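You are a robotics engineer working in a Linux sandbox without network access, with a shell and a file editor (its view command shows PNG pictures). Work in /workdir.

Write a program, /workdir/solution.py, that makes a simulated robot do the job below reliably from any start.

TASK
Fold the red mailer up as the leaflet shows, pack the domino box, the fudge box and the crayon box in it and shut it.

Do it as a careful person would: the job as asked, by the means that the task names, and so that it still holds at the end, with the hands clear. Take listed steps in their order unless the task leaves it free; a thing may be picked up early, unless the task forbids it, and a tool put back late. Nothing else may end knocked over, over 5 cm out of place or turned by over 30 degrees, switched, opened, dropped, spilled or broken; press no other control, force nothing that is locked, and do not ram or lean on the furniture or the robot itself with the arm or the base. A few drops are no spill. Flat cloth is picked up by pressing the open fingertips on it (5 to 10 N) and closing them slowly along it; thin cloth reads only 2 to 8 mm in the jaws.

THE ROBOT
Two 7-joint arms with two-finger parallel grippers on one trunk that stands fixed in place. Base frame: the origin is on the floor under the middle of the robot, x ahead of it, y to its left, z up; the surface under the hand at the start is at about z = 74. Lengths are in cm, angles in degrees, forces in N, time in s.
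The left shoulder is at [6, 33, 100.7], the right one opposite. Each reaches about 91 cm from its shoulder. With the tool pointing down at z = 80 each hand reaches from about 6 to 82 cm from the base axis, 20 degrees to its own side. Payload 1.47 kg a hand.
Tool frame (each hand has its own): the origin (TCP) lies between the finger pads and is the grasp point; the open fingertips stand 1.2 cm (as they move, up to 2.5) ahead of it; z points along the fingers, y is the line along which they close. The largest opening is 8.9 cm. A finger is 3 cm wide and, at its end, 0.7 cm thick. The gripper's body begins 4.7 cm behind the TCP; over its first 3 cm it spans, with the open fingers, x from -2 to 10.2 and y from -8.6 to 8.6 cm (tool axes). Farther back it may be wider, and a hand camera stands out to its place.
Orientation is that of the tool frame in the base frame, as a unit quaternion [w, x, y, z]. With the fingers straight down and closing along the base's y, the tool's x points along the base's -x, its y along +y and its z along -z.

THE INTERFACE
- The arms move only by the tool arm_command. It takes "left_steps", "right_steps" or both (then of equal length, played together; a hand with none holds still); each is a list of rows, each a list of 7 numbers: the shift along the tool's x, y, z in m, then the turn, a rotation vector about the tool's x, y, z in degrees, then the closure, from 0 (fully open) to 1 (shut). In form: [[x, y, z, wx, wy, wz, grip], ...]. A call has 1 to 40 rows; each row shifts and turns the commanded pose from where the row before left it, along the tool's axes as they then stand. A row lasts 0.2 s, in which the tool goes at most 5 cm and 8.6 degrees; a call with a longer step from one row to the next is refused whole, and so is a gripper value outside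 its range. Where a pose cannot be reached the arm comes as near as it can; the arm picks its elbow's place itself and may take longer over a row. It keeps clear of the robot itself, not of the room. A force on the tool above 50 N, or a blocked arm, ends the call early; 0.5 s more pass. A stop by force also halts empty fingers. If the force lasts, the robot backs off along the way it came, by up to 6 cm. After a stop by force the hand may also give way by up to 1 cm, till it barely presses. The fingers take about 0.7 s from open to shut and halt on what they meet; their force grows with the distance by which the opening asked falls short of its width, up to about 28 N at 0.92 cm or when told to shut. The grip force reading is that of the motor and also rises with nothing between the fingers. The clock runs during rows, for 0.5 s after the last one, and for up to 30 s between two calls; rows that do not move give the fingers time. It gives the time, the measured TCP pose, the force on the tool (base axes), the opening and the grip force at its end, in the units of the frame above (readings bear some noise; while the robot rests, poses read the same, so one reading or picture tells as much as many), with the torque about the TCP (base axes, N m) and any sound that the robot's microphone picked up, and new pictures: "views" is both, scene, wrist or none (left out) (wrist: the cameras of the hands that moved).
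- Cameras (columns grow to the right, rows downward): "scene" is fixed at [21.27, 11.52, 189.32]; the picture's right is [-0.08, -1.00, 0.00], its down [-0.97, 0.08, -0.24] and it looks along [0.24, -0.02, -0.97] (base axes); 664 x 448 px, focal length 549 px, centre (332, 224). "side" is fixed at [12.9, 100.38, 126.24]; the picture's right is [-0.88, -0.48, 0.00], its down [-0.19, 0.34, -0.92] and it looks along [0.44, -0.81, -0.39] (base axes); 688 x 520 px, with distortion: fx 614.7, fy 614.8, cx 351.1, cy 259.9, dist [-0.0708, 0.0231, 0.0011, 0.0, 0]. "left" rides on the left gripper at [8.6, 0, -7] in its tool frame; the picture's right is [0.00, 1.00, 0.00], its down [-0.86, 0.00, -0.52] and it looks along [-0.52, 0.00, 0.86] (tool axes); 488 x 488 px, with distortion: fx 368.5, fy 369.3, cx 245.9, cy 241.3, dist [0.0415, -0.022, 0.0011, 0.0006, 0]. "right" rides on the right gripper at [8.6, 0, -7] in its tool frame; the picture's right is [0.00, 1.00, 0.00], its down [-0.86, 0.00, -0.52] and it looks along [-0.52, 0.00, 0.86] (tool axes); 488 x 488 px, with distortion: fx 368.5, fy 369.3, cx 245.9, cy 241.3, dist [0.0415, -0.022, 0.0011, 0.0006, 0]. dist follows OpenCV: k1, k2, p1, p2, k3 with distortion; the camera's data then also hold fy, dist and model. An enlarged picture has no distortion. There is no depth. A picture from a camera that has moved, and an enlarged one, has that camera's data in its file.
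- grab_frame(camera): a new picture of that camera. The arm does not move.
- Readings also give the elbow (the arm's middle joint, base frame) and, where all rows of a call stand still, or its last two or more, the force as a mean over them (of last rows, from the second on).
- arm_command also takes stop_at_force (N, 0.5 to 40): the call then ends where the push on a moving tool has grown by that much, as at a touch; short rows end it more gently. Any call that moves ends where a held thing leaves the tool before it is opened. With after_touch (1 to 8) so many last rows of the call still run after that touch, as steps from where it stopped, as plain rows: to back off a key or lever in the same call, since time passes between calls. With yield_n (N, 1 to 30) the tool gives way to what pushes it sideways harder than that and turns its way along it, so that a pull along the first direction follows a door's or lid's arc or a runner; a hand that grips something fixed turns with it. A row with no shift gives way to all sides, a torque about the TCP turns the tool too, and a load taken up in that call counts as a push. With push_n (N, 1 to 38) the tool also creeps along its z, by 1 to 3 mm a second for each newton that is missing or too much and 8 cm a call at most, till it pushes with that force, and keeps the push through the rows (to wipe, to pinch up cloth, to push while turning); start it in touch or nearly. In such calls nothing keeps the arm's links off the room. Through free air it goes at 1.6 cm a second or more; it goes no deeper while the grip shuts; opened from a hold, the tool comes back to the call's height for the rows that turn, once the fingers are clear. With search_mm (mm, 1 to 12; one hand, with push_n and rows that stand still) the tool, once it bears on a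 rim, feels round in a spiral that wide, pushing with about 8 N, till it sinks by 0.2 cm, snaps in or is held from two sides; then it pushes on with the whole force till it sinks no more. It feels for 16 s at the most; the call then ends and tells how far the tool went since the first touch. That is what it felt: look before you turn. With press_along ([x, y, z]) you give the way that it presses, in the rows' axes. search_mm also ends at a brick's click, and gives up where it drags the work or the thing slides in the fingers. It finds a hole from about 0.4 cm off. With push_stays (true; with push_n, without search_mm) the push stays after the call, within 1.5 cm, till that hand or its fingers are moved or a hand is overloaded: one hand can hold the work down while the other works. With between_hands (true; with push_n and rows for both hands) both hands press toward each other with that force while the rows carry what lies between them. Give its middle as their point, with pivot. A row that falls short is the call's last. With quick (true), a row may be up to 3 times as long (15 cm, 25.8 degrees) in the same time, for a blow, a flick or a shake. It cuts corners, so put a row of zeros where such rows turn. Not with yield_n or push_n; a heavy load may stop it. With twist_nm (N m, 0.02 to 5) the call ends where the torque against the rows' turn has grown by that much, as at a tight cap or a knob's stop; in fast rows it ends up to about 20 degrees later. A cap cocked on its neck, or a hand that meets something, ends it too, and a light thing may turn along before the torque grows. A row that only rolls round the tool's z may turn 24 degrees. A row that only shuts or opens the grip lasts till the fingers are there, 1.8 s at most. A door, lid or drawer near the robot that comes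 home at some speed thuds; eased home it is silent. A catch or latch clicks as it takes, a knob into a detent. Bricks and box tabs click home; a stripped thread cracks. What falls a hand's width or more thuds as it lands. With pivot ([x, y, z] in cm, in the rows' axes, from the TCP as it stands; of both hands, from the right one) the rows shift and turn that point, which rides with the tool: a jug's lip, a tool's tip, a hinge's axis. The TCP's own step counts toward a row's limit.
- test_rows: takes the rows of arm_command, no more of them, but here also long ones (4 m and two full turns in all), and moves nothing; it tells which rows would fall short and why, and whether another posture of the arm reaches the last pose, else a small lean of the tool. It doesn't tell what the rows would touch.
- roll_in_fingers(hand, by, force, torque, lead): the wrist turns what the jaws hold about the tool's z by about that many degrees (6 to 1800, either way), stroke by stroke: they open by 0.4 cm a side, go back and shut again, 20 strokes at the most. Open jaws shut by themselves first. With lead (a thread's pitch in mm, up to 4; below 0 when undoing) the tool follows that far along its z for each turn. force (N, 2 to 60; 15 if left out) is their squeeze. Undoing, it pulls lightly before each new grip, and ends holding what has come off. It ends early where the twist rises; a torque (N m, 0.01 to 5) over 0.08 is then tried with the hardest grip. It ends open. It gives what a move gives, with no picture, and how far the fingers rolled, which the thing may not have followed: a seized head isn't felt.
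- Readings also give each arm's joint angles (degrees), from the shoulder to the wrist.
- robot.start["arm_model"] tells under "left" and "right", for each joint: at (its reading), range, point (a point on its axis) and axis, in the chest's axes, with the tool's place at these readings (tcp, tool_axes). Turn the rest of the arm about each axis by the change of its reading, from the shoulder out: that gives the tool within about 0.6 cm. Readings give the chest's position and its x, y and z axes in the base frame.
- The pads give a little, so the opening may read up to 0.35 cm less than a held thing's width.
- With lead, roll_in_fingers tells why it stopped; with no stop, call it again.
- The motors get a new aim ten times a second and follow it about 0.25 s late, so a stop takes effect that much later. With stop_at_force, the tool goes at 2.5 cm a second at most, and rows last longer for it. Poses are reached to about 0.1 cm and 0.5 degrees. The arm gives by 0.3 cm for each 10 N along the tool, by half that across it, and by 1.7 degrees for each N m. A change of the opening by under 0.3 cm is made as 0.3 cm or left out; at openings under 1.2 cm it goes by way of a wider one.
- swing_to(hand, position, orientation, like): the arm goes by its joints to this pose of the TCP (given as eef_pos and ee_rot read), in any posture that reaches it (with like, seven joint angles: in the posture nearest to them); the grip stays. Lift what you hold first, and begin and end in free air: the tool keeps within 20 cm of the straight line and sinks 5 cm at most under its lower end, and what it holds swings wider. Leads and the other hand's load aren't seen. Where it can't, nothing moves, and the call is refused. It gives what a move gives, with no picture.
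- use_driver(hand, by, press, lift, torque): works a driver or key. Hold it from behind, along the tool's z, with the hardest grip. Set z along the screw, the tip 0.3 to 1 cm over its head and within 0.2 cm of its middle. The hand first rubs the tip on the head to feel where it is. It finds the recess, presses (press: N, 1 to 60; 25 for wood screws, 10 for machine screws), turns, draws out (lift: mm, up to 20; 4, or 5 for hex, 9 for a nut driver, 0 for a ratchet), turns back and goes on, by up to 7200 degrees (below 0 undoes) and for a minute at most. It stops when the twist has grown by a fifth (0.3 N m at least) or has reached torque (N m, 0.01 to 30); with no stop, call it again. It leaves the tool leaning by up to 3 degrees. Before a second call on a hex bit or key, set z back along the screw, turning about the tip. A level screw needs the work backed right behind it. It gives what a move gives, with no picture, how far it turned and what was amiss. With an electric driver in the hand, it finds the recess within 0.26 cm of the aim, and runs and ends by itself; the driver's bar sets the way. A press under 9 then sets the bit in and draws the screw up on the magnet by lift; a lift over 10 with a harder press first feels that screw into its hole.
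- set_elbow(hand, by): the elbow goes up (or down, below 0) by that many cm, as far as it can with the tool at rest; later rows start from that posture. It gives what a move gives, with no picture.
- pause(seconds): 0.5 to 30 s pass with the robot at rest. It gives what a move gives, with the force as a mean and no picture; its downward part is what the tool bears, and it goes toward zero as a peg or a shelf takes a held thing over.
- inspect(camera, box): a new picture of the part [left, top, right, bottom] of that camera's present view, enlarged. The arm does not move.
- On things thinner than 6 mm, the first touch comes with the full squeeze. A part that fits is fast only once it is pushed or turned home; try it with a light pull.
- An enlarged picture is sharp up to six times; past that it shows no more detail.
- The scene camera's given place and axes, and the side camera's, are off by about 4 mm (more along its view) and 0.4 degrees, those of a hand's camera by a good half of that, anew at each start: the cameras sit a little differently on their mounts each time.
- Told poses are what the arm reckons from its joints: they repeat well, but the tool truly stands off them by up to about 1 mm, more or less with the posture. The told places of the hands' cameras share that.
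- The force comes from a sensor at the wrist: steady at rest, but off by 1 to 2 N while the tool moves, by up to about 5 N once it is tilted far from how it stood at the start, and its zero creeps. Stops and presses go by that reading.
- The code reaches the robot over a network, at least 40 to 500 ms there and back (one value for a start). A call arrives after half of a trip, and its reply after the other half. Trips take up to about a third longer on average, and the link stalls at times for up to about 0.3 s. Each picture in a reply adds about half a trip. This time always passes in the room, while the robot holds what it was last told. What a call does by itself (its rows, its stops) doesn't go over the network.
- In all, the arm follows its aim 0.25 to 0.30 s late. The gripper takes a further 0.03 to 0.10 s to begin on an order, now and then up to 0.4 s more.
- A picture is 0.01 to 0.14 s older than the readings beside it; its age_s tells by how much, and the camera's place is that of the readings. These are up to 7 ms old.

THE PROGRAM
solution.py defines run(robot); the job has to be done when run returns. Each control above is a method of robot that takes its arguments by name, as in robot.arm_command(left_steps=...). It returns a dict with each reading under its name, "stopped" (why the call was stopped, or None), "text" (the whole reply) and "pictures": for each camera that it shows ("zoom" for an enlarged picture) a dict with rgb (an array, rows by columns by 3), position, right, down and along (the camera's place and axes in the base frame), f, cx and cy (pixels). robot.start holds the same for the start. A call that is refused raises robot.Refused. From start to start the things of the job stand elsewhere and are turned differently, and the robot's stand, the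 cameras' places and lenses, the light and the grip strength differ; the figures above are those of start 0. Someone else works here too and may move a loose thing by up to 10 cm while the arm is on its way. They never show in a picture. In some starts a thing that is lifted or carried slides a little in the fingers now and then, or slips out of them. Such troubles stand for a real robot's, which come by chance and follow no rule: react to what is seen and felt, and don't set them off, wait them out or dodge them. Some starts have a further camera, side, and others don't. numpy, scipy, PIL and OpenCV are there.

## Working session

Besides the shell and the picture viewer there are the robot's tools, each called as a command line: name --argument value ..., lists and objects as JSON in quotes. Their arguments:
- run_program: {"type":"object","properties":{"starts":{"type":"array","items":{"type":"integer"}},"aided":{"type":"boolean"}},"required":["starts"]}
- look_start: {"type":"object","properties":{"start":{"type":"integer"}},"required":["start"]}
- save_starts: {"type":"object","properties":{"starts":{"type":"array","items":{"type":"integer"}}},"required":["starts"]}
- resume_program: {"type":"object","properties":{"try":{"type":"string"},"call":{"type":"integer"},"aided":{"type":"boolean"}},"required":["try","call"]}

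Start 0 reads:
t: 0.0
left_eef_pos: [42.48, 18.38, 100.81]
left_ee_rot: [0.001, -0.001, 1.0, -0.002]
left_wrist_force: [0.0, 0.0, 0.0]
left_moment: [0.0, 0.0, 0.0]
left_finger_gap: 8.88
left_grasp_force: 0.0
left_joint angles: [38.8, -16.8, -15.2, 126.8, -4.5, 69.4, -154.1]
left_elbow: [4.01, 36.32, 130.2]
right_eef_pos: [52.03, -19.96, 99.07]
right_ee_rot: [0.0, 0.0, 1.0, 0.0]
right_wrist_force: [0.0, 0.0, 0.0]
right_moment: [0.0, 0.0, 0.0]
right_finger_gap: 8.88
right_grasp_force: 0.1
right_joint angles: [-65.4, 29.2, 94.6, 110.5, -30.3, 74.4, -141.1]
right_elbow: [16.63, -43.48, 126.52]
chest position: [-0.0, 0.01, 100.7]
chest axes: [[1.0, 0.0004, 0.0], [-0.0004, 1.0, 0.0], [0.0, 0.0, 1.0]]
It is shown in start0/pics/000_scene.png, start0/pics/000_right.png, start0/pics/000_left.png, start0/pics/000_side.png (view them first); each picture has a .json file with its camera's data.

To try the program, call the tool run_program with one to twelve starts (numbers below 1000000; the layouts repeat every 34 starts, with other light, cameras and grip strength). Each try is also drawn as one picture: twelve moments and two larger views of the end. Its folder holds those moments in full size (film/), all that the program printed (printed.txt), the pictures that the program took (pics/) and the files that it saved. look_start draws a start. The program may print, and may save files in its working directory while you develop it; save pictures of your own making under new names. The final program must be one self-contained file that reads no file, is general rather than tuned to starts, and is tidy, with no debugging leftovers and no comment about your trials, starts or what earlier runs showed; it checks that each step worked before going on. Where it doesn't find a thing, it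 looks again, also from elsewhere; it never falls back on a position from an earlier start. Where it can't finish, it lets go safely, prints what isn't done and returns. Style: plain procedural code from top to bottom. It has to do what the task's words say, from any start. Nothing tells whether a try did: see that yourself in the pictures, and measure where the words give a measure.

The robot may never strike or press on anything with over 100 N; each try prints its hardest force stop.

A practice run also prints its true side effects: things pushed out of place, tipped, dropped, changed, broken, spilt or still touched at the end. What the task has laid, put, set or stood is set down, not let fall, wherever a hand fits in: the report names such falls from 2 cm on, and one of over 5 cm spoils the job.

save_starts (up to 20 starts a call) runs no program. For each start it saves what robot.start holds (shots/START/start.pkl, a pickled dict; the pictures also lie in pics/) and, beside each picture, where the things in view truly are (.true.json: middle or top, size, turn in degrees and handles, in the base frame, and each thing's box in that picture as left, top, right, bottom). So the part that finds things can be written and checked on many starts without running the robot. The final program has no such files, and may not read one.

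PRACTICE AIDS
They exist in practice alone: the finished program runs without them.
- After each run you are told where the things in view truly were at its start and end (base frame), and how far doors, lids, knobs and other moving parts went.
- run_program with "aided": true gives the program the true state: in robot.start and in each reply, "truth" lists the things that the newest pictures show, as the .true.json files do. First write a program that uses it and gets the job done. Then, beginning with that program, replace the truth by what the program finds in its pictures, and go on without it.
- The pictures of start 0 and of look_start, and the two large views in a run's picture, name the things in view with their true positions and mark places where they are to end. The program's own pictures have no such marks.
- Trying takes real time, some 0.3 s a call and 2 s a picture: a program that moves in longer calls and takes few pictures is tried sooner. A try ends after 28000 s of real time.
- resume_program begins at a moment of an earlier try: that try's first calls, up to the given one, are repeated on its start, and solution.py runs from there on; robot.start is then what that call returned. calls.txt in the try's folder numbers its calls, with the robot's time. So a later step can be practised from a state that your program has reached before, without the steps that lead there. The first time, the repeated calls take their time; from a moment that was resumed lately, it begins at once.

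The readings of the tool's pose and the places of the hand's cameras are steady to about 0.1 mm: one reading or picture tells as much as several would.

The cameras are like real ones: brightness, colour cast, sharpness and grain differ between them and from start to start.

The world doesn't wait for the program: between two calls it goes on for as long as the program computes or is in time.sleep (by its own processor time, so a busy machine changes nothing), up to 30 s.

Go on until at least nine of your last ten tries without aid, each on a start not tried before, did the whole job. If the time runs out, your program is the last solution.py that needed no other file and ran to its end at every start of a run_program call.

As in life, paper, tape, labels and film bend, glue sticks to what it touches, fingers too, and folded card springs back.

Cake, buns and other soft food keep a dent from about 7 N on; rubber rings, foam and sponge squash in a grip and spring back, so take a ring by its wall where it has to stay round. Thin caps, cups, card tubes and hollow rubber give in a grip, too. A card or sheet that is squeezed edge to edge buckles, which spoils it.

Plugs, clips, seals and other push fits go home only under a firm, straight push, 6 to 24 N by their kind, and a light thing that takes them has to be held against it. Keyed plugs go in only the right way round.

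```bash
cd /workdir; ls -laR . | head -50; for f in start0/pics/*.json; do echo $f; cat $f; echo; done; nproc; free -g; python3 -c "import cv2, numpy, scipy; print(cv2.__version__, numpy.__version__, scipy.__version__)"
```

```text
.:
total 16
drwxr-xr-x  4 agent agent 4096 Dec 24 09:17 .
drwxr-xr-x 22 root  root  4096 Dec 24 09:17 ..
drwxr-xr-x  2 agent agent 4096 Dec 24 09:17 pics
drwxr-xr-x  3 agent agent 4096 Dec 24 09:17 start0

./pics:
total 8
drwxr-xr-x 2 agent agent 4096 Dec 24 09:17 .
drwxr-xr-x 4 agent agent 4096 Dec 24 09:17 ..

./start0:
total 12
drwxr-xr-x 3 agent agent 4096 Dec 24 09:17 .
drwxr-xr-x 4 agent agent 4096 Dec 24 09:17 ..
drwxr-xr-x 2 agent agent 4096 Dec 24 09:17 pics

./start0/pics:
total 1532
drwxr-xr-x 2 agent agent   4096 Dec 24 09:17 .
drwxr-xr-x 3 agent agent   4096 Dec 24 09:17 ..
-rw-r--r-- 1 agent agent    272 Jan  1  1970 000_left.json
-rw-r--r-- 1 agent agent 283309 Jan  1  1970 000_left.png
-rw-r--r-- 1 agent agent    273 Jan  1  1970 000_right.json
-rw-r--r-- 1 agent agent 277912 Jan  1  1970 000_right.png
-rw-r--r-- 1 agent agent    195 Jan  1  1970 000_scene.json
-rw-r--r-- 1 agent agent 413188 Jan  1  1970 000_scene.png
-rw-r--r-- 1 agent agent    271 Jan  1  1970 000_side.json
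-rw-r--r-- 1 agent agent 563072 Jan  1  1970 000_side.png
start0/pics/000_left.json
{"position": [33.92, 18.31, 107.83], "right": [-0.0026, 1.0, -0.0043], "down": [0.8546, 0.0044, 0.5193], "along": [0.5193, -0.0023, -0.8546], "f": 368.5, "cx": 245.9, "cy": 241.3, "fy": 369.3, "dist": [0.0415, -0.022, 0.0011, 0.0006, 0], "model": "radial", "age_s": 0.054}
start0/pics/000_right.json
{"position": [43.49, -19.95, 106.08], "right": [-0.0002, 1.0, -0.0012], "down": [0.8552, 0.0008, 0.5184], "along": [0.5184, -0.0009, -0.8552], "f": 368.5, "cx": 245.9, "cy": 241.3, "fy": 369.3, "dist": [0.0415, -0.022, 0.0011, 0.0006, 0], "model": "radial", "age_s": 0.055}
start0/pics/000_scene.json
{"position": [21.27, 11.52, 189.32], "right": [-0.0784, -0.9969, 0.0], "down": [-0.9668, 0.076, -0.244], "along": [0.2433, -0.0191, -0.9698], "f": 549.4, "cx": 332.0, "cy": 224.0, "age_s": 0.036}
start0/pics/000_side.json
{"position": [12.9, 100.38, 126.24], "right": [-0.8766, -0.4812, 0.0], "down": [-0.1863, 0.3394, -0.922], "along": [0.4436, -0.8083, -0.3871], "f": 614.7, "cx": 351.1, "cy": 259.9, "fy": 614.8, "dist": [-0.0708, 0.0231, 0.0011, 0.0, 0], "model": "radial", "age_s": 0.043}
2
               total        used        free      shared  buff/cache   available
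Mem:               3           0           3           0           0           3
Swap:              0           0           0
4.12.0 2.3.5 1.16.1
```

View /workdir/start0/pics/000_scene.png

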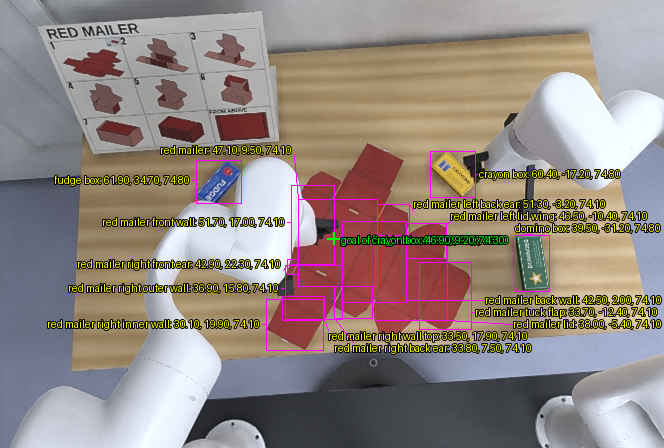

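View /workdir/start0/pics/000_right.png

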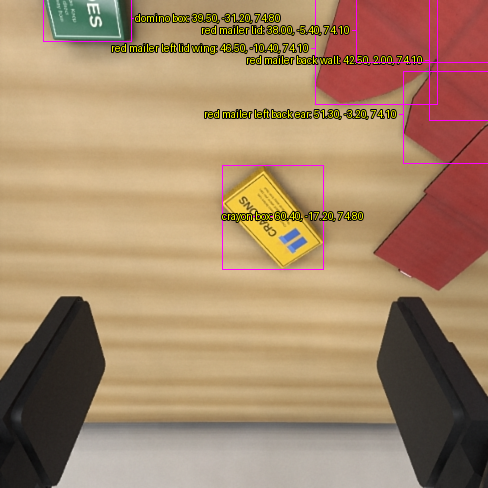

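View /workdir/start0/pics/000_left.png

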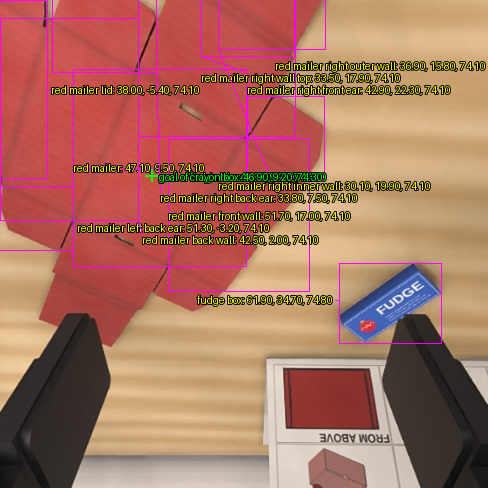

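View /workdir/start0/pics/000_side.png

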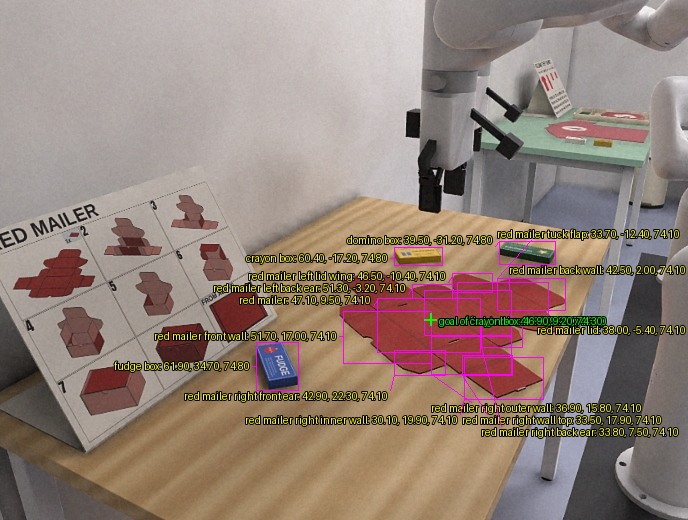

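save_starts --starts '[0,1,2,3,4,5,6,7,8,9,10,11,12,13,14,15,16,17,18,19]'

```text
shots/0: start.pkl, pics/000_scene.true.json, pics/000_right.true.json, pics/000_left.true.json, pics/000_side.true.json
shots/1: start.pkl, pics/000_scene.true.json, pics/000_right.true.json, pics/000_left.true.json, pics/000_side.true.json
shots/2: start.pkl, pics/000_scene.true.json, pics/000_right.true.json, pics/000_left.true.json, pics/000_side.true.json
shots/3: start.pkl, pics/000_scene.true.json, pics/000_right.true.json, pics/000_left.true.json, pics/000_side.true.json
shots/4: start.pkl, pics/000_scene.true.json, pics/000_right.true.json, pics/000_left.true.json, pics/000_side.true.json
shots/5: start.pkl, pics/000_scene.true.json, pics/000_right.true.json, pics/000_left.true.json, pics/000_side.true.json
shots/6: start.pkl, pics/000_scene.true.json, pics/000_right.true.json, pics/000_left.true.json, pics/000_side.true.json
shots/7: start.pkl, pics/000_scene.true.json, pics/000_right.true.json, pics/000_left.true.json, pics/000_side.true.json
shots/8: start.pkl, pics/000_scene.true.json, pics/000_right.true.json, pics/000_left.true.json, pics/000_side.true.json
shots/9: start.pkl, pics/000_scene.true.json, pics/000_right.true.json, pics/000_left.true.json, pics/000_side.true.json
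shots/10: start.pkl, pics/000_scene.true.json, pics/000_right.true.json, pics/000_left.true.json, pics/000_side.true.json
shots/11: start.pkl, pics/000_scene.true.json, pics/000_right.true.json, pics/000_left.true.json, pics/000_side.true.json
shots/12: start.pkl, pics/000_scene.true.json, pics/000_right.true.json, pics/000_left.true.json, pics/000_side.true.json
shots/13: start.pkl, pics/000_scene.true.json, pics/000_right.true.json, pics/000_left.true.json, pics/000_side.true.json
shots/14: start.pkl, pics/000_scene.true.json, pics/000_right.true.json, pics/000_left.true.json, pics/000_side.true.json
shots/15: start.pkl, pics/000_scene.true.json, pics/000_right.true.json, pics/000_left.true.json, pics/000_side.true.json
shots/16: start.pkl, pics/000_scene.true.json, pics/000_right.true.json, pics/000_left.true.json, pics/000_side.true.json
shots/17: start.pkl, pics/000_scene.true.json, pics/000_right.true.json, pics/000_left.true.json, pics/000_side.true.json
shots/18: start.pkl, pics/000_scene.true.json, pics/000_right.true.json, pics/000_left.true.json, pics/000_side.true.json
shots/19: start.pkl, pics/000_scene.true.json, pics/000_right.true.json, pics/000_left.true.json, pics/000_side.true.json
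```

save_starts --starts '[20,21,22,23,24,25,26,27,28,29,30,31,32,33]'

```text
shots/20: start.pkl, pics/000_scene.true.json, pics/000_right.true.json, pics/000_left.true.json, pics/000_side.true.json
shots/21: start.pkl, pics/000_scene.true.json, pics/000_right.true.json, pics/000_left.true.json, pics/000_side.true.json
shots/22: start.pkl, pics/000_scene.true.json, pics/000_right.true.json, pics/000_left.true.json, pics/000_side.true.json
shots/23: start.pkl, pics/000_scene.true.json, pics/000_right.true.json, pics/000_left.true.json, pics/000_side.true.json
shots/24: start.pkl, pics/000_scene.true.json, pics/000_right.true.json, pics/000_left.true.json, pics/000_side.true.json
shots/25: start.pkl, pics/000_scene.true.json, pics/000_right.true.json, pics/000_left.true.json, pics/000_side.true.json
shots/26: start.pkl, pics/000_scene.true.json, pics/000_right.true.json, pics/000_left.true.json, pics/000_side.true.json
shots/27: start.pkl, pics/000_scene.true.json, pics/000_right.true.json, pics/000_left.true.json, pics/000_side.true.json
shots/28: start.pkl, pics/000_scene.true.json, pics/000_right.true.json, pics/000_left.true.json, pics/000_side.true.json
shots/29: start.pkl, pics/000_scene.true.json, pics/000_right.true.json, pics/000_left.true.json, pics/000_side.true.json
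shots/30: start.pkl, pics/000_scene.true.json, pics/000_right.true.json, pics/000_left.true.json, pics/000_side.true.json
shots/31: start.pkl, pics/000_scene.true.json, pics/000_right.true.json, pics/000_left.true.json, pics/000_side.true.json
shots/32: start.pkl, pics/000_scene.true.json, pics/000_right.true.json, pics/000_left.true.json, pics/000_side.true.json
shots/33: start.pkl, pics/000_scene.true.json, pics/000_right.true.json, pics/000_left.true.json, pics/000_side.true.json
```

```bash
cd /workdir; ls shots/0 shots/0/pics; cat shots/0/pics/000_scene.true.json; python3 -c "
import pickle
d=pickle.load(open('shots/0/start.pkl','rb'))
for k,v in d.items():
    if k=='pictures':
        for c,p in v.items(): print(c,{a:(b if a!='rgb' else b.shape) for a,b in p.items()})
    else: print(k,':',v)
"
```

```text
shots/0:
pics
start.pkl

shots/0/pics:
000_left.json
000_left.png
000_left.true.json
000_right.json
000_right.png
000_right.true.json
000_scene.json
000_scene.png
000_scene.true.json
000_side.json
000_side.png
000_side.true.json
{"time_s": 0.0, "things": [{"name": "red mailer", "centre": [47.1, 9.5, 74.1], "size": [16.6, 10.3, 0.3], "yaw": 149.0, "tilt": 0, "foot_top_z": [74.0, 74.3], "box": [298, 199, 377, 286]}, {"name": "domino box", "centre": [39.5, -31.2, 74.8], "size": [11.5, 5.2, 1.6], "yaw": 0.0, "tilt": 0, "foot_top_z": [74.0, 75.6], "box": [515, 235, 549, 291]}, {"name": "red mailer inside", "top": [46.9, 9.2, 74.3], "size": [12.2, 7.6], "yaw": 149.0}, {"name": "fudge box", "centre": [61.9, 34.7, 74.8], "size": [10.5, 4.4, 1.6], "yaw": 137.0, "tilt": 0, "foot_top_z": [74.0, 75.6], "box": [196, 160, 241, 203]}, {"name": "crayon box", "centre": [60.4, -17.2, 74.8], "size": [9.5, 5.0, 1.6], "yaw": -141.0, "tilt": 0, "foot_top_z": [74.0, 75.6], "box": [430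, 151, 475, 197]}, {"name": "red mailer right front ear", "centre": [42.9, 22.3, 74.1], "handles": [[41.2, 22.8, 74.1]], "moves": "turns", "axis": [0.52, 0.85, 0.0], "pivot": [44.9, 21.3, 74.1], "now": -0.0, "shut_open": [90.0, 0.0], "box": [287, 259, 298, 274]}, {"name": "red mailer left lid wing", "centre": [46.5, -10.4, 74.1], "handles": [[48.5, -12.7, 74.1]], "moves": "turns", "axis": [-0.52, -0.85, 0.0], "pivot": [44.2, -9.0, 74.1], "now": 0.0, "shut_open": [90.0, 0.0], "box": [406, 223, 446, 258]}, {"name": "red mailer right outer wall", "centre": [36.9, 15.8, 74.1], "moves": "turns", "axis": [0.52, 0.85, 0.0], "pivot": [40.0, 13.9, 74.1], "now": -0.0, "shut_open": [90.0, 0.0], "box": [285, 265, 342, 319]}, {"name": "red mailer right wall top", "centre": [33.5, 17.9, 74.1], "moves": "turns", "axis": [0.52, 0.85, 0.0], "pivot": [33.8, 17.7, 74.1], "now": 0.0, "shut_open": [90.0, 0.0], "box": [282, 296, 324, 320]}, {"name": "red mailer front wall", "centre": [51.7, 17.0, 74.1], "moves": "turns", "axis": [0.85, -0.52, 0.0], "pivot": [49.8, 13.9, 74.1], "now": 0.0, "shut_open": [90.0, 0.0], "box": [291, 185, 334, 264]}, {"name": "red mailer right inner wall", "centre": [30.1, 19.9, 74.1], "handles": [[27.7, 21.4, 74.1]], "moves": "turns", "axis": [0.52, 0.85, 0.0], "pivot": [33.2, 18.0, 74.1], "now": 0.0, "shut_open": [90.0, 0.0], "box": [266, 299, 323, 350]}, {"name": "red mailer left back ear", "centre": [51.3, -3.2, 74.1], "handles": [[53.0, -3.8, 74.1]], "moves": "turns", "axis": [-0.52, -0.85, 0.0], "pivot": [49.3, -2.2, 74.1], "now": 0.0, "shut_open": [90.0, 0.0], "box": [377, 204, 409, 235]}, {"name": "red mailer right back ear", "centre": [33.8, 7.5, 74.1], "handles": [[32.6, 8.7, 74.1]], "moves": "turns", "axis": [0.52, 0.85, 0.0], "pivot": [35.6, 6.1, 74.1],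 "now": 0.0, "shut_open": [90.0, 0.0], "box": [334, 286, 372, 318]}, {"name": "red mailer back wall", "centre": [42.5, 2.0, 74.1], "moves": "turns", "axis": [-0.85, 0.52, 0.0], "pivot": [44.4, 5.1, 74.1], "now": -0.0, "shut_open": [90.0, 0.0], "box": [342, 221, 406, 302]}, {"name": "red mailer tuck flap", "centre": [33.7, -12.4, 74.1], "handles": [[32.4, -14.6, 74.1]], "moves": "turns", "axis": [-0.85, 0.52, 0.0], "pivot": [35.4, -9.6, 74.1], "now": -0.0, "shut_open": [90.0, 0.0], "box": [419, 262, 471, 329]}, {"name": "red mailer lid", "centre": [38.0, -5.4, 74.1], "moves": "turns", "axis": [-0.85, 0.52, 0.0], "pivot": [40.6, -1.1, 74.1], "now": -0.0, "shut_open": [90.0, 0.0], "box": [375, 239, 447, 320]}]}stopped : None
text : t: 0.0
left_eef_pos: [42.48, 18.38, 100.81]
left_ee_rot: [0.001, -0.001, 1.0, -0.002]
left_wrist_force: [0.0, 0.0, 0.0]
left_moment: [0.0, 0.0, 0.0]
left_finger_gap: 8.88
left_grasp_force: 0.0
left_joint angles: [38.8, -16.8, -15.2, 126.8, -4.5, 69.4, -154.1]
left_elbow: [4.01, 36.32, 130.2]
right_eef_pos: [52.03, -19.96, 99.07]
right_ee_rot: [0.0, 0.0, 1.0, 0.0]
right_wrist_force: [0.0, 0.0, 0.0]
right_moment: [0.0, 0.0, 0.0]
right_finger_gap: 8.88
right_grasp_force: 0.1
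right_joint angles: [-65.4, 29.2, 94.6, 110.5, -30.3, 74.4, -141.1]
right_elbow: [16.63, -43.48, 126.52]
chest position: [-0.0, 0.01, 100.7]
chest axes: [[1.0, 0.0004, 0.0], [-0.0004, 1.0, 0.0], [0.0, 0.0, 1.0]]
t : 0.0
left_eef_pos : [42.48, 18.38, 100.81]
left_ee_rot : [0.001, -0.001, 1.0, -0.002]
left_wrist_force : [0.0, 0.0, 0.0]
left_moment : [0.0, 0.0, 0.0]
left_finger_gap : 8.88
left_grasp_force : 0.0
left_joint angles : [38.8, -16.8, -15.2, 126.8, -4.5, 69.4, -154.1]
left_elbow : [4.01, 36.32, 130.2]
right_eef_pos : [52.03, -19.96, 99.07]
right_ee_rot : [0.0, 0.0, 1.0, 0.0]
right_wrist_force : [0.0, 0.0, 0.0]
right_moment : [0.0, 0.0, 0.0]
right_finger_gap : 8.88
right_grasp_force : 0.1
right_joint angles : [-65.4, 29.2, 94.6, 110.5, -30.3, 74.4, -141.1]
right_elbow : [16.63, -43.48, 126.52]
chest position : [-0.0, 0.01, 100.7]
chest axes : [[1.0, 0.0004, 0.0], [-0.0004, 1.0, 0.0], [0.0, 0.0, 1.0]]
scene {'position': array([ 21.27,  11.52, 189.32]), 'right': array([-0.0784, -0.9969,  0.    ]), 'down': array([-0.9668,  0.076 , -0.244 ]), 'along': array([ 0.2433, -0.0191, -0.9698]), 'f': 549.4, 'cx': 332.0, 'cy': 224.0, 'age_s': 0.036, 'rgb': (448, 664, 3)}
right {'position': array([ 43.49, -19.95, 106.08]), 'right': array([-2.0e-04,  1.0e+00, -1.2e-03]), 'down': array([8.552e-01, 8.000e-04, 5.184e-01]), 'along': array([ 0.5184, -0.0009, -0.8552]), 'f': 368.5, 'cx': 245.9, 'cy': 241.3, 'fy': 369.3, 'dist': array([ 0.0415, -0.022 ,  0.0011,  0.0006,  0.    ]), 'model': 'radial', 'age_s': 0.055, 'rgb': (488, 488, 3)}
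left {'position': array([ 33.92,  18.31, 107.83]), 'right': array([-0.0026,  1.    , -0.0043]), 'down': array([0.8546, 0.0044, 0.5193]), 'along': array([ 0.5193, -0.0023, -0.8546]), 'f': 368.5, 'cx': 245.9, 'cy': 241.3, 'fy': 369.3, 'dist': array([ 0.0415, -0.022 ,  0.0011,  0.0006,  0.    ]), 'model': 'radial', 'age_s': 0.054, 'rgb': (488, 488, 3)}
side {'position': array([ 12.9 , 100.38, 126.24]), 'right': array([-0.8766, -0.4812,  0.    ]), 'down': array([-0.1863,  0.3394, -0.922 ]), 'along': array([ 0.4436, -0.8083, -0.3871]), 'f': 614.7, 'cx': 351.1, 'cy': 259.9, 'fy': 614.8, 'dist': array([-0.0708,  0.0231,  0.0011,  0.    ,  0.    ]), 'model': 'radial', 'age_s': 0.043, 'rgb': (520, 688, 3)}
arm_model : {'left': {'at': [38.77, -16.81, -15.17, 126.77, -4.48, 69.43, -154.14], 'range': [[-175.0, 175.0], [-116.0, 118.0], [-175.0, 175.0], [-3.0, 181.0], [-175.0, 175.0], [-95.0, 178.0], [-175.0, 175.0]], 'point': [[6.0, 33.0, 0.0], [6.0, 33.0, 0.0], [-0.61, 38.31, 28.05], [4.03, 36.34, 29.51], [35.62, 21.74, 24.79], [35.62, 21.74, 24.79], [42.47, 18.4, 15.1]], 'axis': [[0.0, 0.0, -1.0], [0.6262, 0.7797, 0.0], [0.2255, -0.1811, -0.9573], [0.4091, 0.9094, -0.0757], [-0.8433, 0.4084, 0.3493], [0.4351, 0.9004, -0.0025], [-0.0009, 0.0032, 1.0]], 'slides': [False, False, False, False, False, False, False], 'tcp': [42.48, 18.35, 0.12], 'tool_axes': [[-1.0, -0.0012, -0.0009], [-0.0012, 1.0, -0.0032], [0.0009, -0.0032, -1.0]]}, 'right': {'at': [-65.4, 29.22, 94.63, 110.47, -30.33, 74.44, -141.12], 'range': [[-175.0, 175.0], [-116.0, 118.0], [-175.0, 175.0], [-3.0, 181.0], [-175.0, 175.0], [-95.0, 178.0], [-175.0, 175.0]], 'point': [[6.0, -33.0, 0.0], [6.0, -33.0, 0.0], [11.95, -46.0, 25.57], [16.56, -43.49, 25.78], [46.12, -24.73, 23.04], [46.12, -24.73, 23.04], [52.04, -19.97, 13.34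]], 'axis': [[0.0, 0.0, 1.0], [0.9093, 0.4162, 0.0], [0.2032, -0.4439, 0.8728], [-0.4355, 0.7574, 0.4866], [0.7506, 0.6039, -0.2682], [-0.6269, 0.7791, 0.0001], [-0.0001, 0.0, -1.0]], 'slides': [False, False, False, False, False, False, False], 'tcp': [52.04, -19.97, -1.64], 'tool_axes': [[-1.0, 0.0011, 0.0001], [0.0011, 1.0, 0.0], [-0.0001, 0.0, -1.0]]}}
```

```bash
cd /workdir; mkdir -p dev tmp; cat > dev/overview.py <<'E'
import json,glob,pickle,numpy as np,cv2
ims=[]
for s in range(34):
    d=pickle.load(open(f'shots/{s}/start.pkl','rb'))
    T={}
    for f in glob.glob(f'shots/{s}/pics/*.true.json'):
        for t in json.load(open(f))['things']: T[t['name']]=t
    print(s, d['chest position'], [ (n,t.get('centre'),t.get('size'),t.get('yaw')) for n,t in T.items() if 'size' in t and 'inside' not in n], list(d['pictures']))
    im=d['pictures']['scene']['rgb'][:,:,::-1].copy()
    im=cv2.resize(im,(664,448))
    cv2.putText(im,str(s),(5,440),0,1,(0,255,255),2)
    ims.append(im)
ims+= [ims[0]*0]*2
for k in range(4):
    a=ims[k*9:k*9+9]
    cv2.imwrite(f'tmp/ov{k}.png',np.vstack([np.hstack(a[i*3:i*3+3]) for i in range(3)]))
E
python3 dev/overview.py
```

```text
0 [-0.0, 0.01, 100.7] [('red mailer', [47.1, 9.5, 74.1], [16.6, 10.3, 0.3], 149.0), ('domino box', [39.5, -31.2, 74.8], [11.5, 5.2, 1.6], 0.0), ('fudge box', [61.9, 34.7, 74.8], [10.5, 4.4, 1.6], 137.0), ('crayon box', [60.4, -17.2, 74.8], [9.5, 5.0, 1.6], -141.0)] ['scene', 'right', 'left', 'side']
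1 [-0.01, -0.01, 100.7] [('red mailer', [38.3, 5.7, 74.1], [16.6, 10.3, 0.3], -86.0), ('domino box', [58.8, -34.5, 74.8], [11.5, 5.2, 1.6], 57.0), ('fudge box', [52.0, 35.5, 74.8], [10.5, 4.4, 1.6], -50.0), ('crayon box', [57.6, -18.3, 74.8], [9.5, 5.0, 1.6], 158.0)] ['scene', 'right', 'left', 'side']
2 [0.0, 0.01, 100.7] [('red mailer', [53.3, 13.0, 74.1], [16.6, 10.3, 0.3], -112.0), ('domino box', [47.2, -19.8, 74.8], [11.5, 5.2, 1.6], 16.0), ('fudge box', [73.8, 30.6, 74.8], [10.5, 4.4, 1.6], -146.0), ('crayon box', [75.1, -21.8, 74.8], [9.5, 5.0, 1.6], -13.0)] ['scene', 'right', 'left', 'side']
3 [-0.0, -0.0, 100.7] [('red mailer', [51.0, 12.5, 74.1], [16.6, 10.3, 0.3], -128.0), ('domino box', [59.4, -17.4, 74.8], [11.5, 5.2, 1.6], -86.0), ('fudge box', [68.4, 41.2, 74.8], [10.5, 4.4, 1.6], 11.0), ('crayon box', [82.8, -9.3, 74.8], [9.5, 5.0, 1.6], -121.0)] ['scene', 'right', 'left', 'side']
4 [-0.01, -0.02, 100.68] [('red mailer', [46.8, -0.9, 74.1], [16.6, 10.3, 0.3], 145.0), ('domino box', [62.7, -40.2, 74.8], [11.5, 5.2, 1.6], -40.0), ('fudge box', [42.9, 31.0, 74.8], [10.5, 4.4, 1.6], 90.0), ('crayon box', [40.5, -35.3, 74.8], [9.5, 5.0, 1.6], 121.0)] ['scene', 'right', 'left', 'side']
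5 [-0.01, 0.02, 100.7] [('red mailer', [56.4, 5.5, 74.1], [16.6, 10.3, 0.3], 51.0), ('domino box', [48.5, -27.9, 74.8], [11.5, 5.2, 1.6], 165.0), ('fudge box', [49.1, 39.0, 74.8], [10.5, 4.4, 1.6], 65.0), ('crayon box', [78.4, -15.6, 74.8], [9.5, 5.0, 1.6], -7.0)] ['scene', 'right', 'left', 'side']
6 [-0.0, 0.0, 100.7] [('red mailer', [47.5, 8.1, 74.1], [16.6, 10.3, 0.3], -173.0), ('domino box', [37.3, -28.5, 74.8], [11.5, 5.2, 1.6], 163.0), ('fudge box', [63.0, 40.0, 74.8], [10.5, 4.4, 1.6], -162.0), ('crayon box', [70.6, -17.3, 74.8], [9.5, 5.0, 1.6], 61.0)] ['scene', 'right', 'left', 'side']
7 [0.01, -0.0, 100.71] [('red mailer', [57.7, -11.8, 74.1], [16.6, 10.3, 0.3], -112.0), ('domino box', [55.4, -48.9, 74.8], [11.5, 5.2, 1.6], 85.0), ('fudge box', [75.5, 19.8, 74.8], [10.5, 4.4, 1.6], -169.0), ('crayon box', [64.3, -38.2, 74.8], [9.5, 5.0, 1.6], 85.0)] ['scene', 'right', 'left', 'side']
8 [0.01, -0.0, 100.7] [('red mailer', [50.3, 11.3, 74.1], [16.6, 10.3, 0.3], -127.0), ('domino box', [40.3, -27.3, 74.8], [11.5, 5.2, 1.6], -20.0), ('fudge box', [46.4, 42.7, 74.8], [10.5, 4.4, 1.6], 2.0), ('crayon box', [63.4, -20.0, 74.8], [9.5, 5.0, 1.6], 34.0)] ['scene', 'right', 'left', 'side']
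9 [0.01, -0.0, 100.7] [('red mailer', [48.0, 2.5, 74.1], [16.6, 10.3, 0.3], -69.0), ('domino box', [74.9, -36.6, 74.8], [11.5, 5.2, 1.6], 136.0), ('fudge box', [58.7, 34.0, 74.8], [10.5, 4.4, 1.6], -32.0), ('crayon box', [76.0, -23.4, 74.8], [9.5, 5.0, 1.6], 89.0)] ['scene', 'right', 'left', 'side']
10 [-0.02, -0.0, 100.7] [('red mailer', [55.3, 8.5, 74.1], [16.6, 10.3, 0.3], -87.0), ('domino box', [73.2, -34.3, 74.8], [11.5, 5.2, 1.6], 5.0), ('fudge box', [70.4, 32.0, 74.8], [10.5, 4.4, 1.6], -129.0), ('crayon box', [84.9, -9.7, 74.8], [9.5, 5.0, 1.6], -89.0)] ['scene', 'right', 'left', 'side']
11 [0.01, -0.01, 100.71] [('red mailer', [57.6, 16.5, 74.1], [16.6, 10.3, 0.3], -87.0), ('domino box', [68.9, -20.9, 74.8], [11.5, 5.2, 1.6], 153.0), ('fudge box', [68.9, 34.2, 74.8], [10.5, 4.4, 1.6], -34.0), ('crayon box', [75.1, -3.8, 74.8], [9.5, 5.0, 1.6], -3.0)] ['scene', 'right', 'left', 'side']
12 [0.01, -0.0, 100.7] [('red mailer', [39.0, 8.6, 74.1], [16.6, 10.3, 0.3], -77.0), ('domino box', [62.6, -9.3, 74.8], [11.5, 5.2, 1.6], -8.0), ('fudge box', [59.0, 36.5, 74.8], [10.5, 4.4, 1.6], 5.0), ('crayon box', [65.7, -24.9, 74.8], [9.5, 5.0, 1.6], 177.0)] ['scene', 'right', 'left', 'side']
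13 [0.0, 0.0, 100.7] [('red mailer', [56.1, 0.1, 74.1], [16.6, 10.3, 0.3], -109.0), ('domino box', [55.6, -29.8, 74.8], [11.5, 5.2, 1.6], -137.0), ('fudge box', [79.4, 24.9, 74.8], [10.5, 4.4, 1.6], 32.0), ('crayon box', [80.9, -35.3, 74.8], [9.5, 5.0, 1.6], 108.0)] ['scene', 'right', 'left', 'side']
14 [-0.01, 0.01, 100.72] [('red mailer', [56.9, 15.1, 74.1], [16.6, 10.3, 0.3], -86.0), ('domino box', [53.3, -19.6, 74.8], [11.5, 5.2, 1.6], -50.0), ('fudge box', [69.5, 33.0, 74.8], [10.5, 4.4, 1.6], 17.0), ('crayon box', [77.7, -13.9, 74.8], [9.5, 5.0, 1.6], 155.0)] ['scene', 'right', 'left', 'side']
15 [-0.0, 0.01, 100.71] [('red mailer', [52.6, 2.0, 74.1], [16.6, 10.3, 0.3], -29.0), ('domino box', [38.2, -16.3, 74.8], [11.5, 5.2, 1.6], 74.0), ('fudge box', [41.4, 55.0, 74.8], [10.5, 4.4, 1.6], 73.0), ('crayon box', [60.8, -27.5, 74.8], [9.5, 5.0, 1.6], -121.0)] ['scene', 'right', 'left', 'side']
16 [-0.01, 0.0, 100.69] [('red mailer', [44.0, 20.1, 74.1], [16.6, 10.3, 0.3], -78.0), ('domino box', [45.9, -9.6, 74.8], [11.5, 5.2, 1.6], -137.0), ('fudge box', [67.4, 37.5, 74.8], [10.5, 4.4, 1.6], -136.0), ('crayon box', [47.8, -24.0, 74.8], [9.5, 5.0, 1.6], -4.0)] ['scene', 'right', 'left', 'side']
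17 [0.01, 0.01, 100.72] [('red mailer', [44.8, 6.5, 74.1], [16.6, 10.3, 0.3], 143.0), ('domino box', [49.3, -34.3, 74.8], [11.5, 5.2, 1.6], 4.0), ('fudge box', [64.6, 32.4, 74.8], [10.5, 4.4, 1.6], -178.0), ('crayon box', [70.6, -18.6, 74.8], [9.5, 5.0, 1.6], -96.0)] ['scene', 'right', 'left', 'side']
18 [-0.01, 0.01, 100.7] [('red mailer', [43.6, 12.0, 74.1], [16.6, 10.3, 0.3], 56.0), ('domino box', [31.9, -15.1, 74.8], [11.5, 5.2, 1.6], 107.0), ('fudge box', [41.9, 46.1, 74.8], [10.5, 4.4, 1.6], 154.0), ('crayon box', [40.8, -14.4, 74.8], [9.5, 5.0, 1.6], 97.0)] ['scene', 'right', 'left', 'side']
19 [0.0, 0.01, 100.7] [('red mailer', [58.3, 6.9, 74.1], [16.6, 10.3, 0.3], -90.0), ('domino box', [57.4, -23.0, 74.8], [11.5, 5.2, 1.6], -127.0), ('fudge box', [60.4, 40.4, 74.8], [10.5, 4.4, 1.6], -73.0), ('crayon box', [74.2, -16.6, 74.8], [9.5, 5.0, 1.6], 117.0)] ['scene', 'right', 'left', 'side']
20 [0.01, -0.02, 100.69] [('red mailer', [42.1, 8.3, 74.1], [16.6, 10.3, 0.3], -122.0), ('domino box', [43.5, -26.7, 74.8], [11.5, 5.2, 1.6], 73.0), ('fudge box', [61.5, 34.1, 74.8], [10.5, 4.4, 1.6], -10.0), ('crayon box', [66.1, -20.1, 74.8], [9.5, 5.0, 1.6], -124.0)] ['scene', 'right', 'left', 'side']
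21 [-0.0, -0.02, 100.7] [('red mailer', [63.8, 19.0, 74.1], [16.6, 10.3, 0.3], 179.0), ('domino box', [44.3, -15.4, 74.8], [11.5, 5.2, 1.6], -47.0), ('fudge box', [65.7, 45.0, 74.8], [10.5, 4.4, 1.6], -3.0), ('crayon box', [68.4, -24.0, 74.8], [9.5, 5.0, 1.6], -154.0)] ['scene', 'right', 'left', 'side']
22 [-0.0, -0.01, 100.7] [('red mailer', [46.1, 8.5, 74.1], [16.6, 10.3, 0.3], 65.0), ('domino box', [51.7, -21.9, 74.8], [11.5, 5.2, 1.6], -55.0), ('fudge box', [53.7, 44.6, 74.8], [10.5, 4.4, 1.6], -141.0), ('crayon box', [68.7, -16.3, 74.8], [9.5, 5.0, 1.6], 29.0)] ['scene', 'right', 'left', 'side']
23 [-0.01, 0.01, 100.7] [('red mailer', [39.7, 28.9, 74.1], [16.6, 10.3, 0.3], -95.0), ('domino box', [46.4, -7.3, 74.8], [11.5, 5.2, 1.6], -95.0), ('fudge box', [62.4, 52.5, 74.8], [10.5, 4.4, 1.6], -55.0), ('crayon box', [53.7, 4.3, 74.8], [9.5, 5.0, 1.6], -4.0)] ['scene', 'right', 'left', 'side']
24 [-0.01, 0.01, 100.7] [('red mailer', [47.2, 7.1, 74.1], [16.6, 10.3, 0.3], -61.0), ('domino box', [56.7, -21.5, 74.8], [11.5, 5.2, 1.6], -175.0), ('fudge box', [49.7, 47.5, 74.8], [10.5, 4.4, 1.6], -47.0), ('crayon box', [77.3, -5.9, 74.8], [9.5, 5.0, 1.6], 115.0)] ['scene', 'right', 'left', 'side']
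25 [0.02, 0.0, 100.69] [('red mailer', [54.4, 5.7, 74.1], [16.6, 10.3, 0.3], -120.0), ('domino box', [59.9, -26.6, 74.8], [11.5, 5.2, 1.6], -37.0), ('fudge box', [67.5, 37.9, 74.8], [10.5, 4.4, 1.6], -15.0), ('crayon box', [86.3, -12.0, 74.8], [9.5, 5.0, 1.6], 49.0)] ['scene', 'right', 'left', 'side']
26 [-0.01, -0.02, 100.7] [('red mailer', [54.4, -9.6, 74.1], [16.6, 10.3, 0.3], 23.0), ('domino box', [54.4, -29.4, 74.8], [11.5, 5.2, 1.6], -156.0), ('fudge box', [66.8, 45.6, 74.8], [10.5, 4.4, 1.6], -49.0), ('crayon box', [82.5, -10.1, 74.8], [9.5, 5.0, 1.6], 14.0)] ['scene', 'right', 'left', 'side']
27 [-0.01, 0.0, 100.7] [('red mailer', [55.9, 8.4, 74.1], [16.6, 10.3, 0.3], -88.0), ('domino box', [54.0, -32.3, 74.8], [11.5, 5.2, 1.6], -5.0), ('fudge box', [66.6, 36.1, 74.8], [10.5, 4.4, 1.6], -144.0), ('crayon box', [71.4, -13.2, 74.8], [9.5, 5.0, 1.6], -159.0)] ['scene', 'right', 'left', 'side']
28 [-0.01, 0.01, 100.71] [('red mailer', [49.1, 4.3, 74.1], [16.6, 10.3, 0.3], -6.0), ('domino box', [37.9, -19.5, 74.8], [11.5, 5.2, 1.6], -12.0), ('fudge box', [41.4, 48.1, 74.8], [10.5, 4.4, 1.6], 40.0), ('crayon box', [55.1, -18.1, 74.8], [9.5, 5.0, 1.6], -1.0)] ['scene', 'right', 'left', 'side']
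29 [-0.01, -0.0, 100.71] [('red mailer', [41.2, 9.7, 74.1], [16.6, 10.3, 0.3], -128.0), ('domino box', [54.8, -26.1, 74.8], [11.5, 5.2, 1.6], 39.0), ('fudge box', [50.6, 44.1, 74.8], [10.5, 4.4, 1.6], 14.0), ('crayon box', [80.1, -17.1, 74.8], [9.5, 5.0, 1.6], 100.0)] ['scene', 'right', 'left', 'side']
30 [-0.01, 0.01, 100.7] [('red mailer', [50.0, 9.2, 74.1], [16.6, 10.3, 0.3], -76.0), ('domino box', [45.7, -30.0, 74.8], [11.5, 5.2, 1.6], 128.0), ('fudge box', [57.9, 43.7, 74.8], [10.5, 4.4, 1.6], -127.0), ('crayon box', [69.4, -9.2, 74.8], [9.5, 5.0, 1.6], 143.0)] ['scene', 'right', 'left', 'side']
31 [0.01, 0.0, 100.71] [('red mailer', [43.2, -1.1, 74.1], [16.6, 10.3, 0.3], -109.0), ('domino box', [38.6, -30.5, 74.8], [11.5, 5.2, 1.6], -99.0), ('fudge box', [50.4, 32.2, 74.8], [10.5, 4.4, 1.6], 96.0), ('crayon box', [52.6, -33.4, 74.8], [9.5, 5.0, 1.6], 62.0)] ['scene', 'right', 'left', 'side']
32 [0.01, -0.01, 100.71] [('red mailer', [42.8, 5.5, 74.1], [16.6, 10.3, 0.3], -79.0), ('domino box', [48.7, -26.7, 74.8], [11.5, 5.2, 1.6], -147.0), ('fudge box', [56.3, 48.8, 74.8], [10.5, 4.4, 1.6], 7.0), ('crayon box', [70.0, -11.6, 74.8], [9.5, 5.0, 1.6], -10.0)] ['scene', 'right', 'left', 'side']
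33 [-0.01, 0.01, 100.72] [('red mailer', [57.4, 0.6, 74.1], [16.6, 10.3, 0.3], -100.0), ('domino box', [57.2, -42.0, 74.8], [11.5, 5.2, 1.6], 13.0), ('fudge box', [55.8, 38.5, 74.8], [10.5, 4.4, 1.6], 2.0), ('crayon box', [39.4, -21.8, 74.8], [9.5, 5.0, 1.6], -23.0)] ['scene', 'right', 'left', 'side']
```

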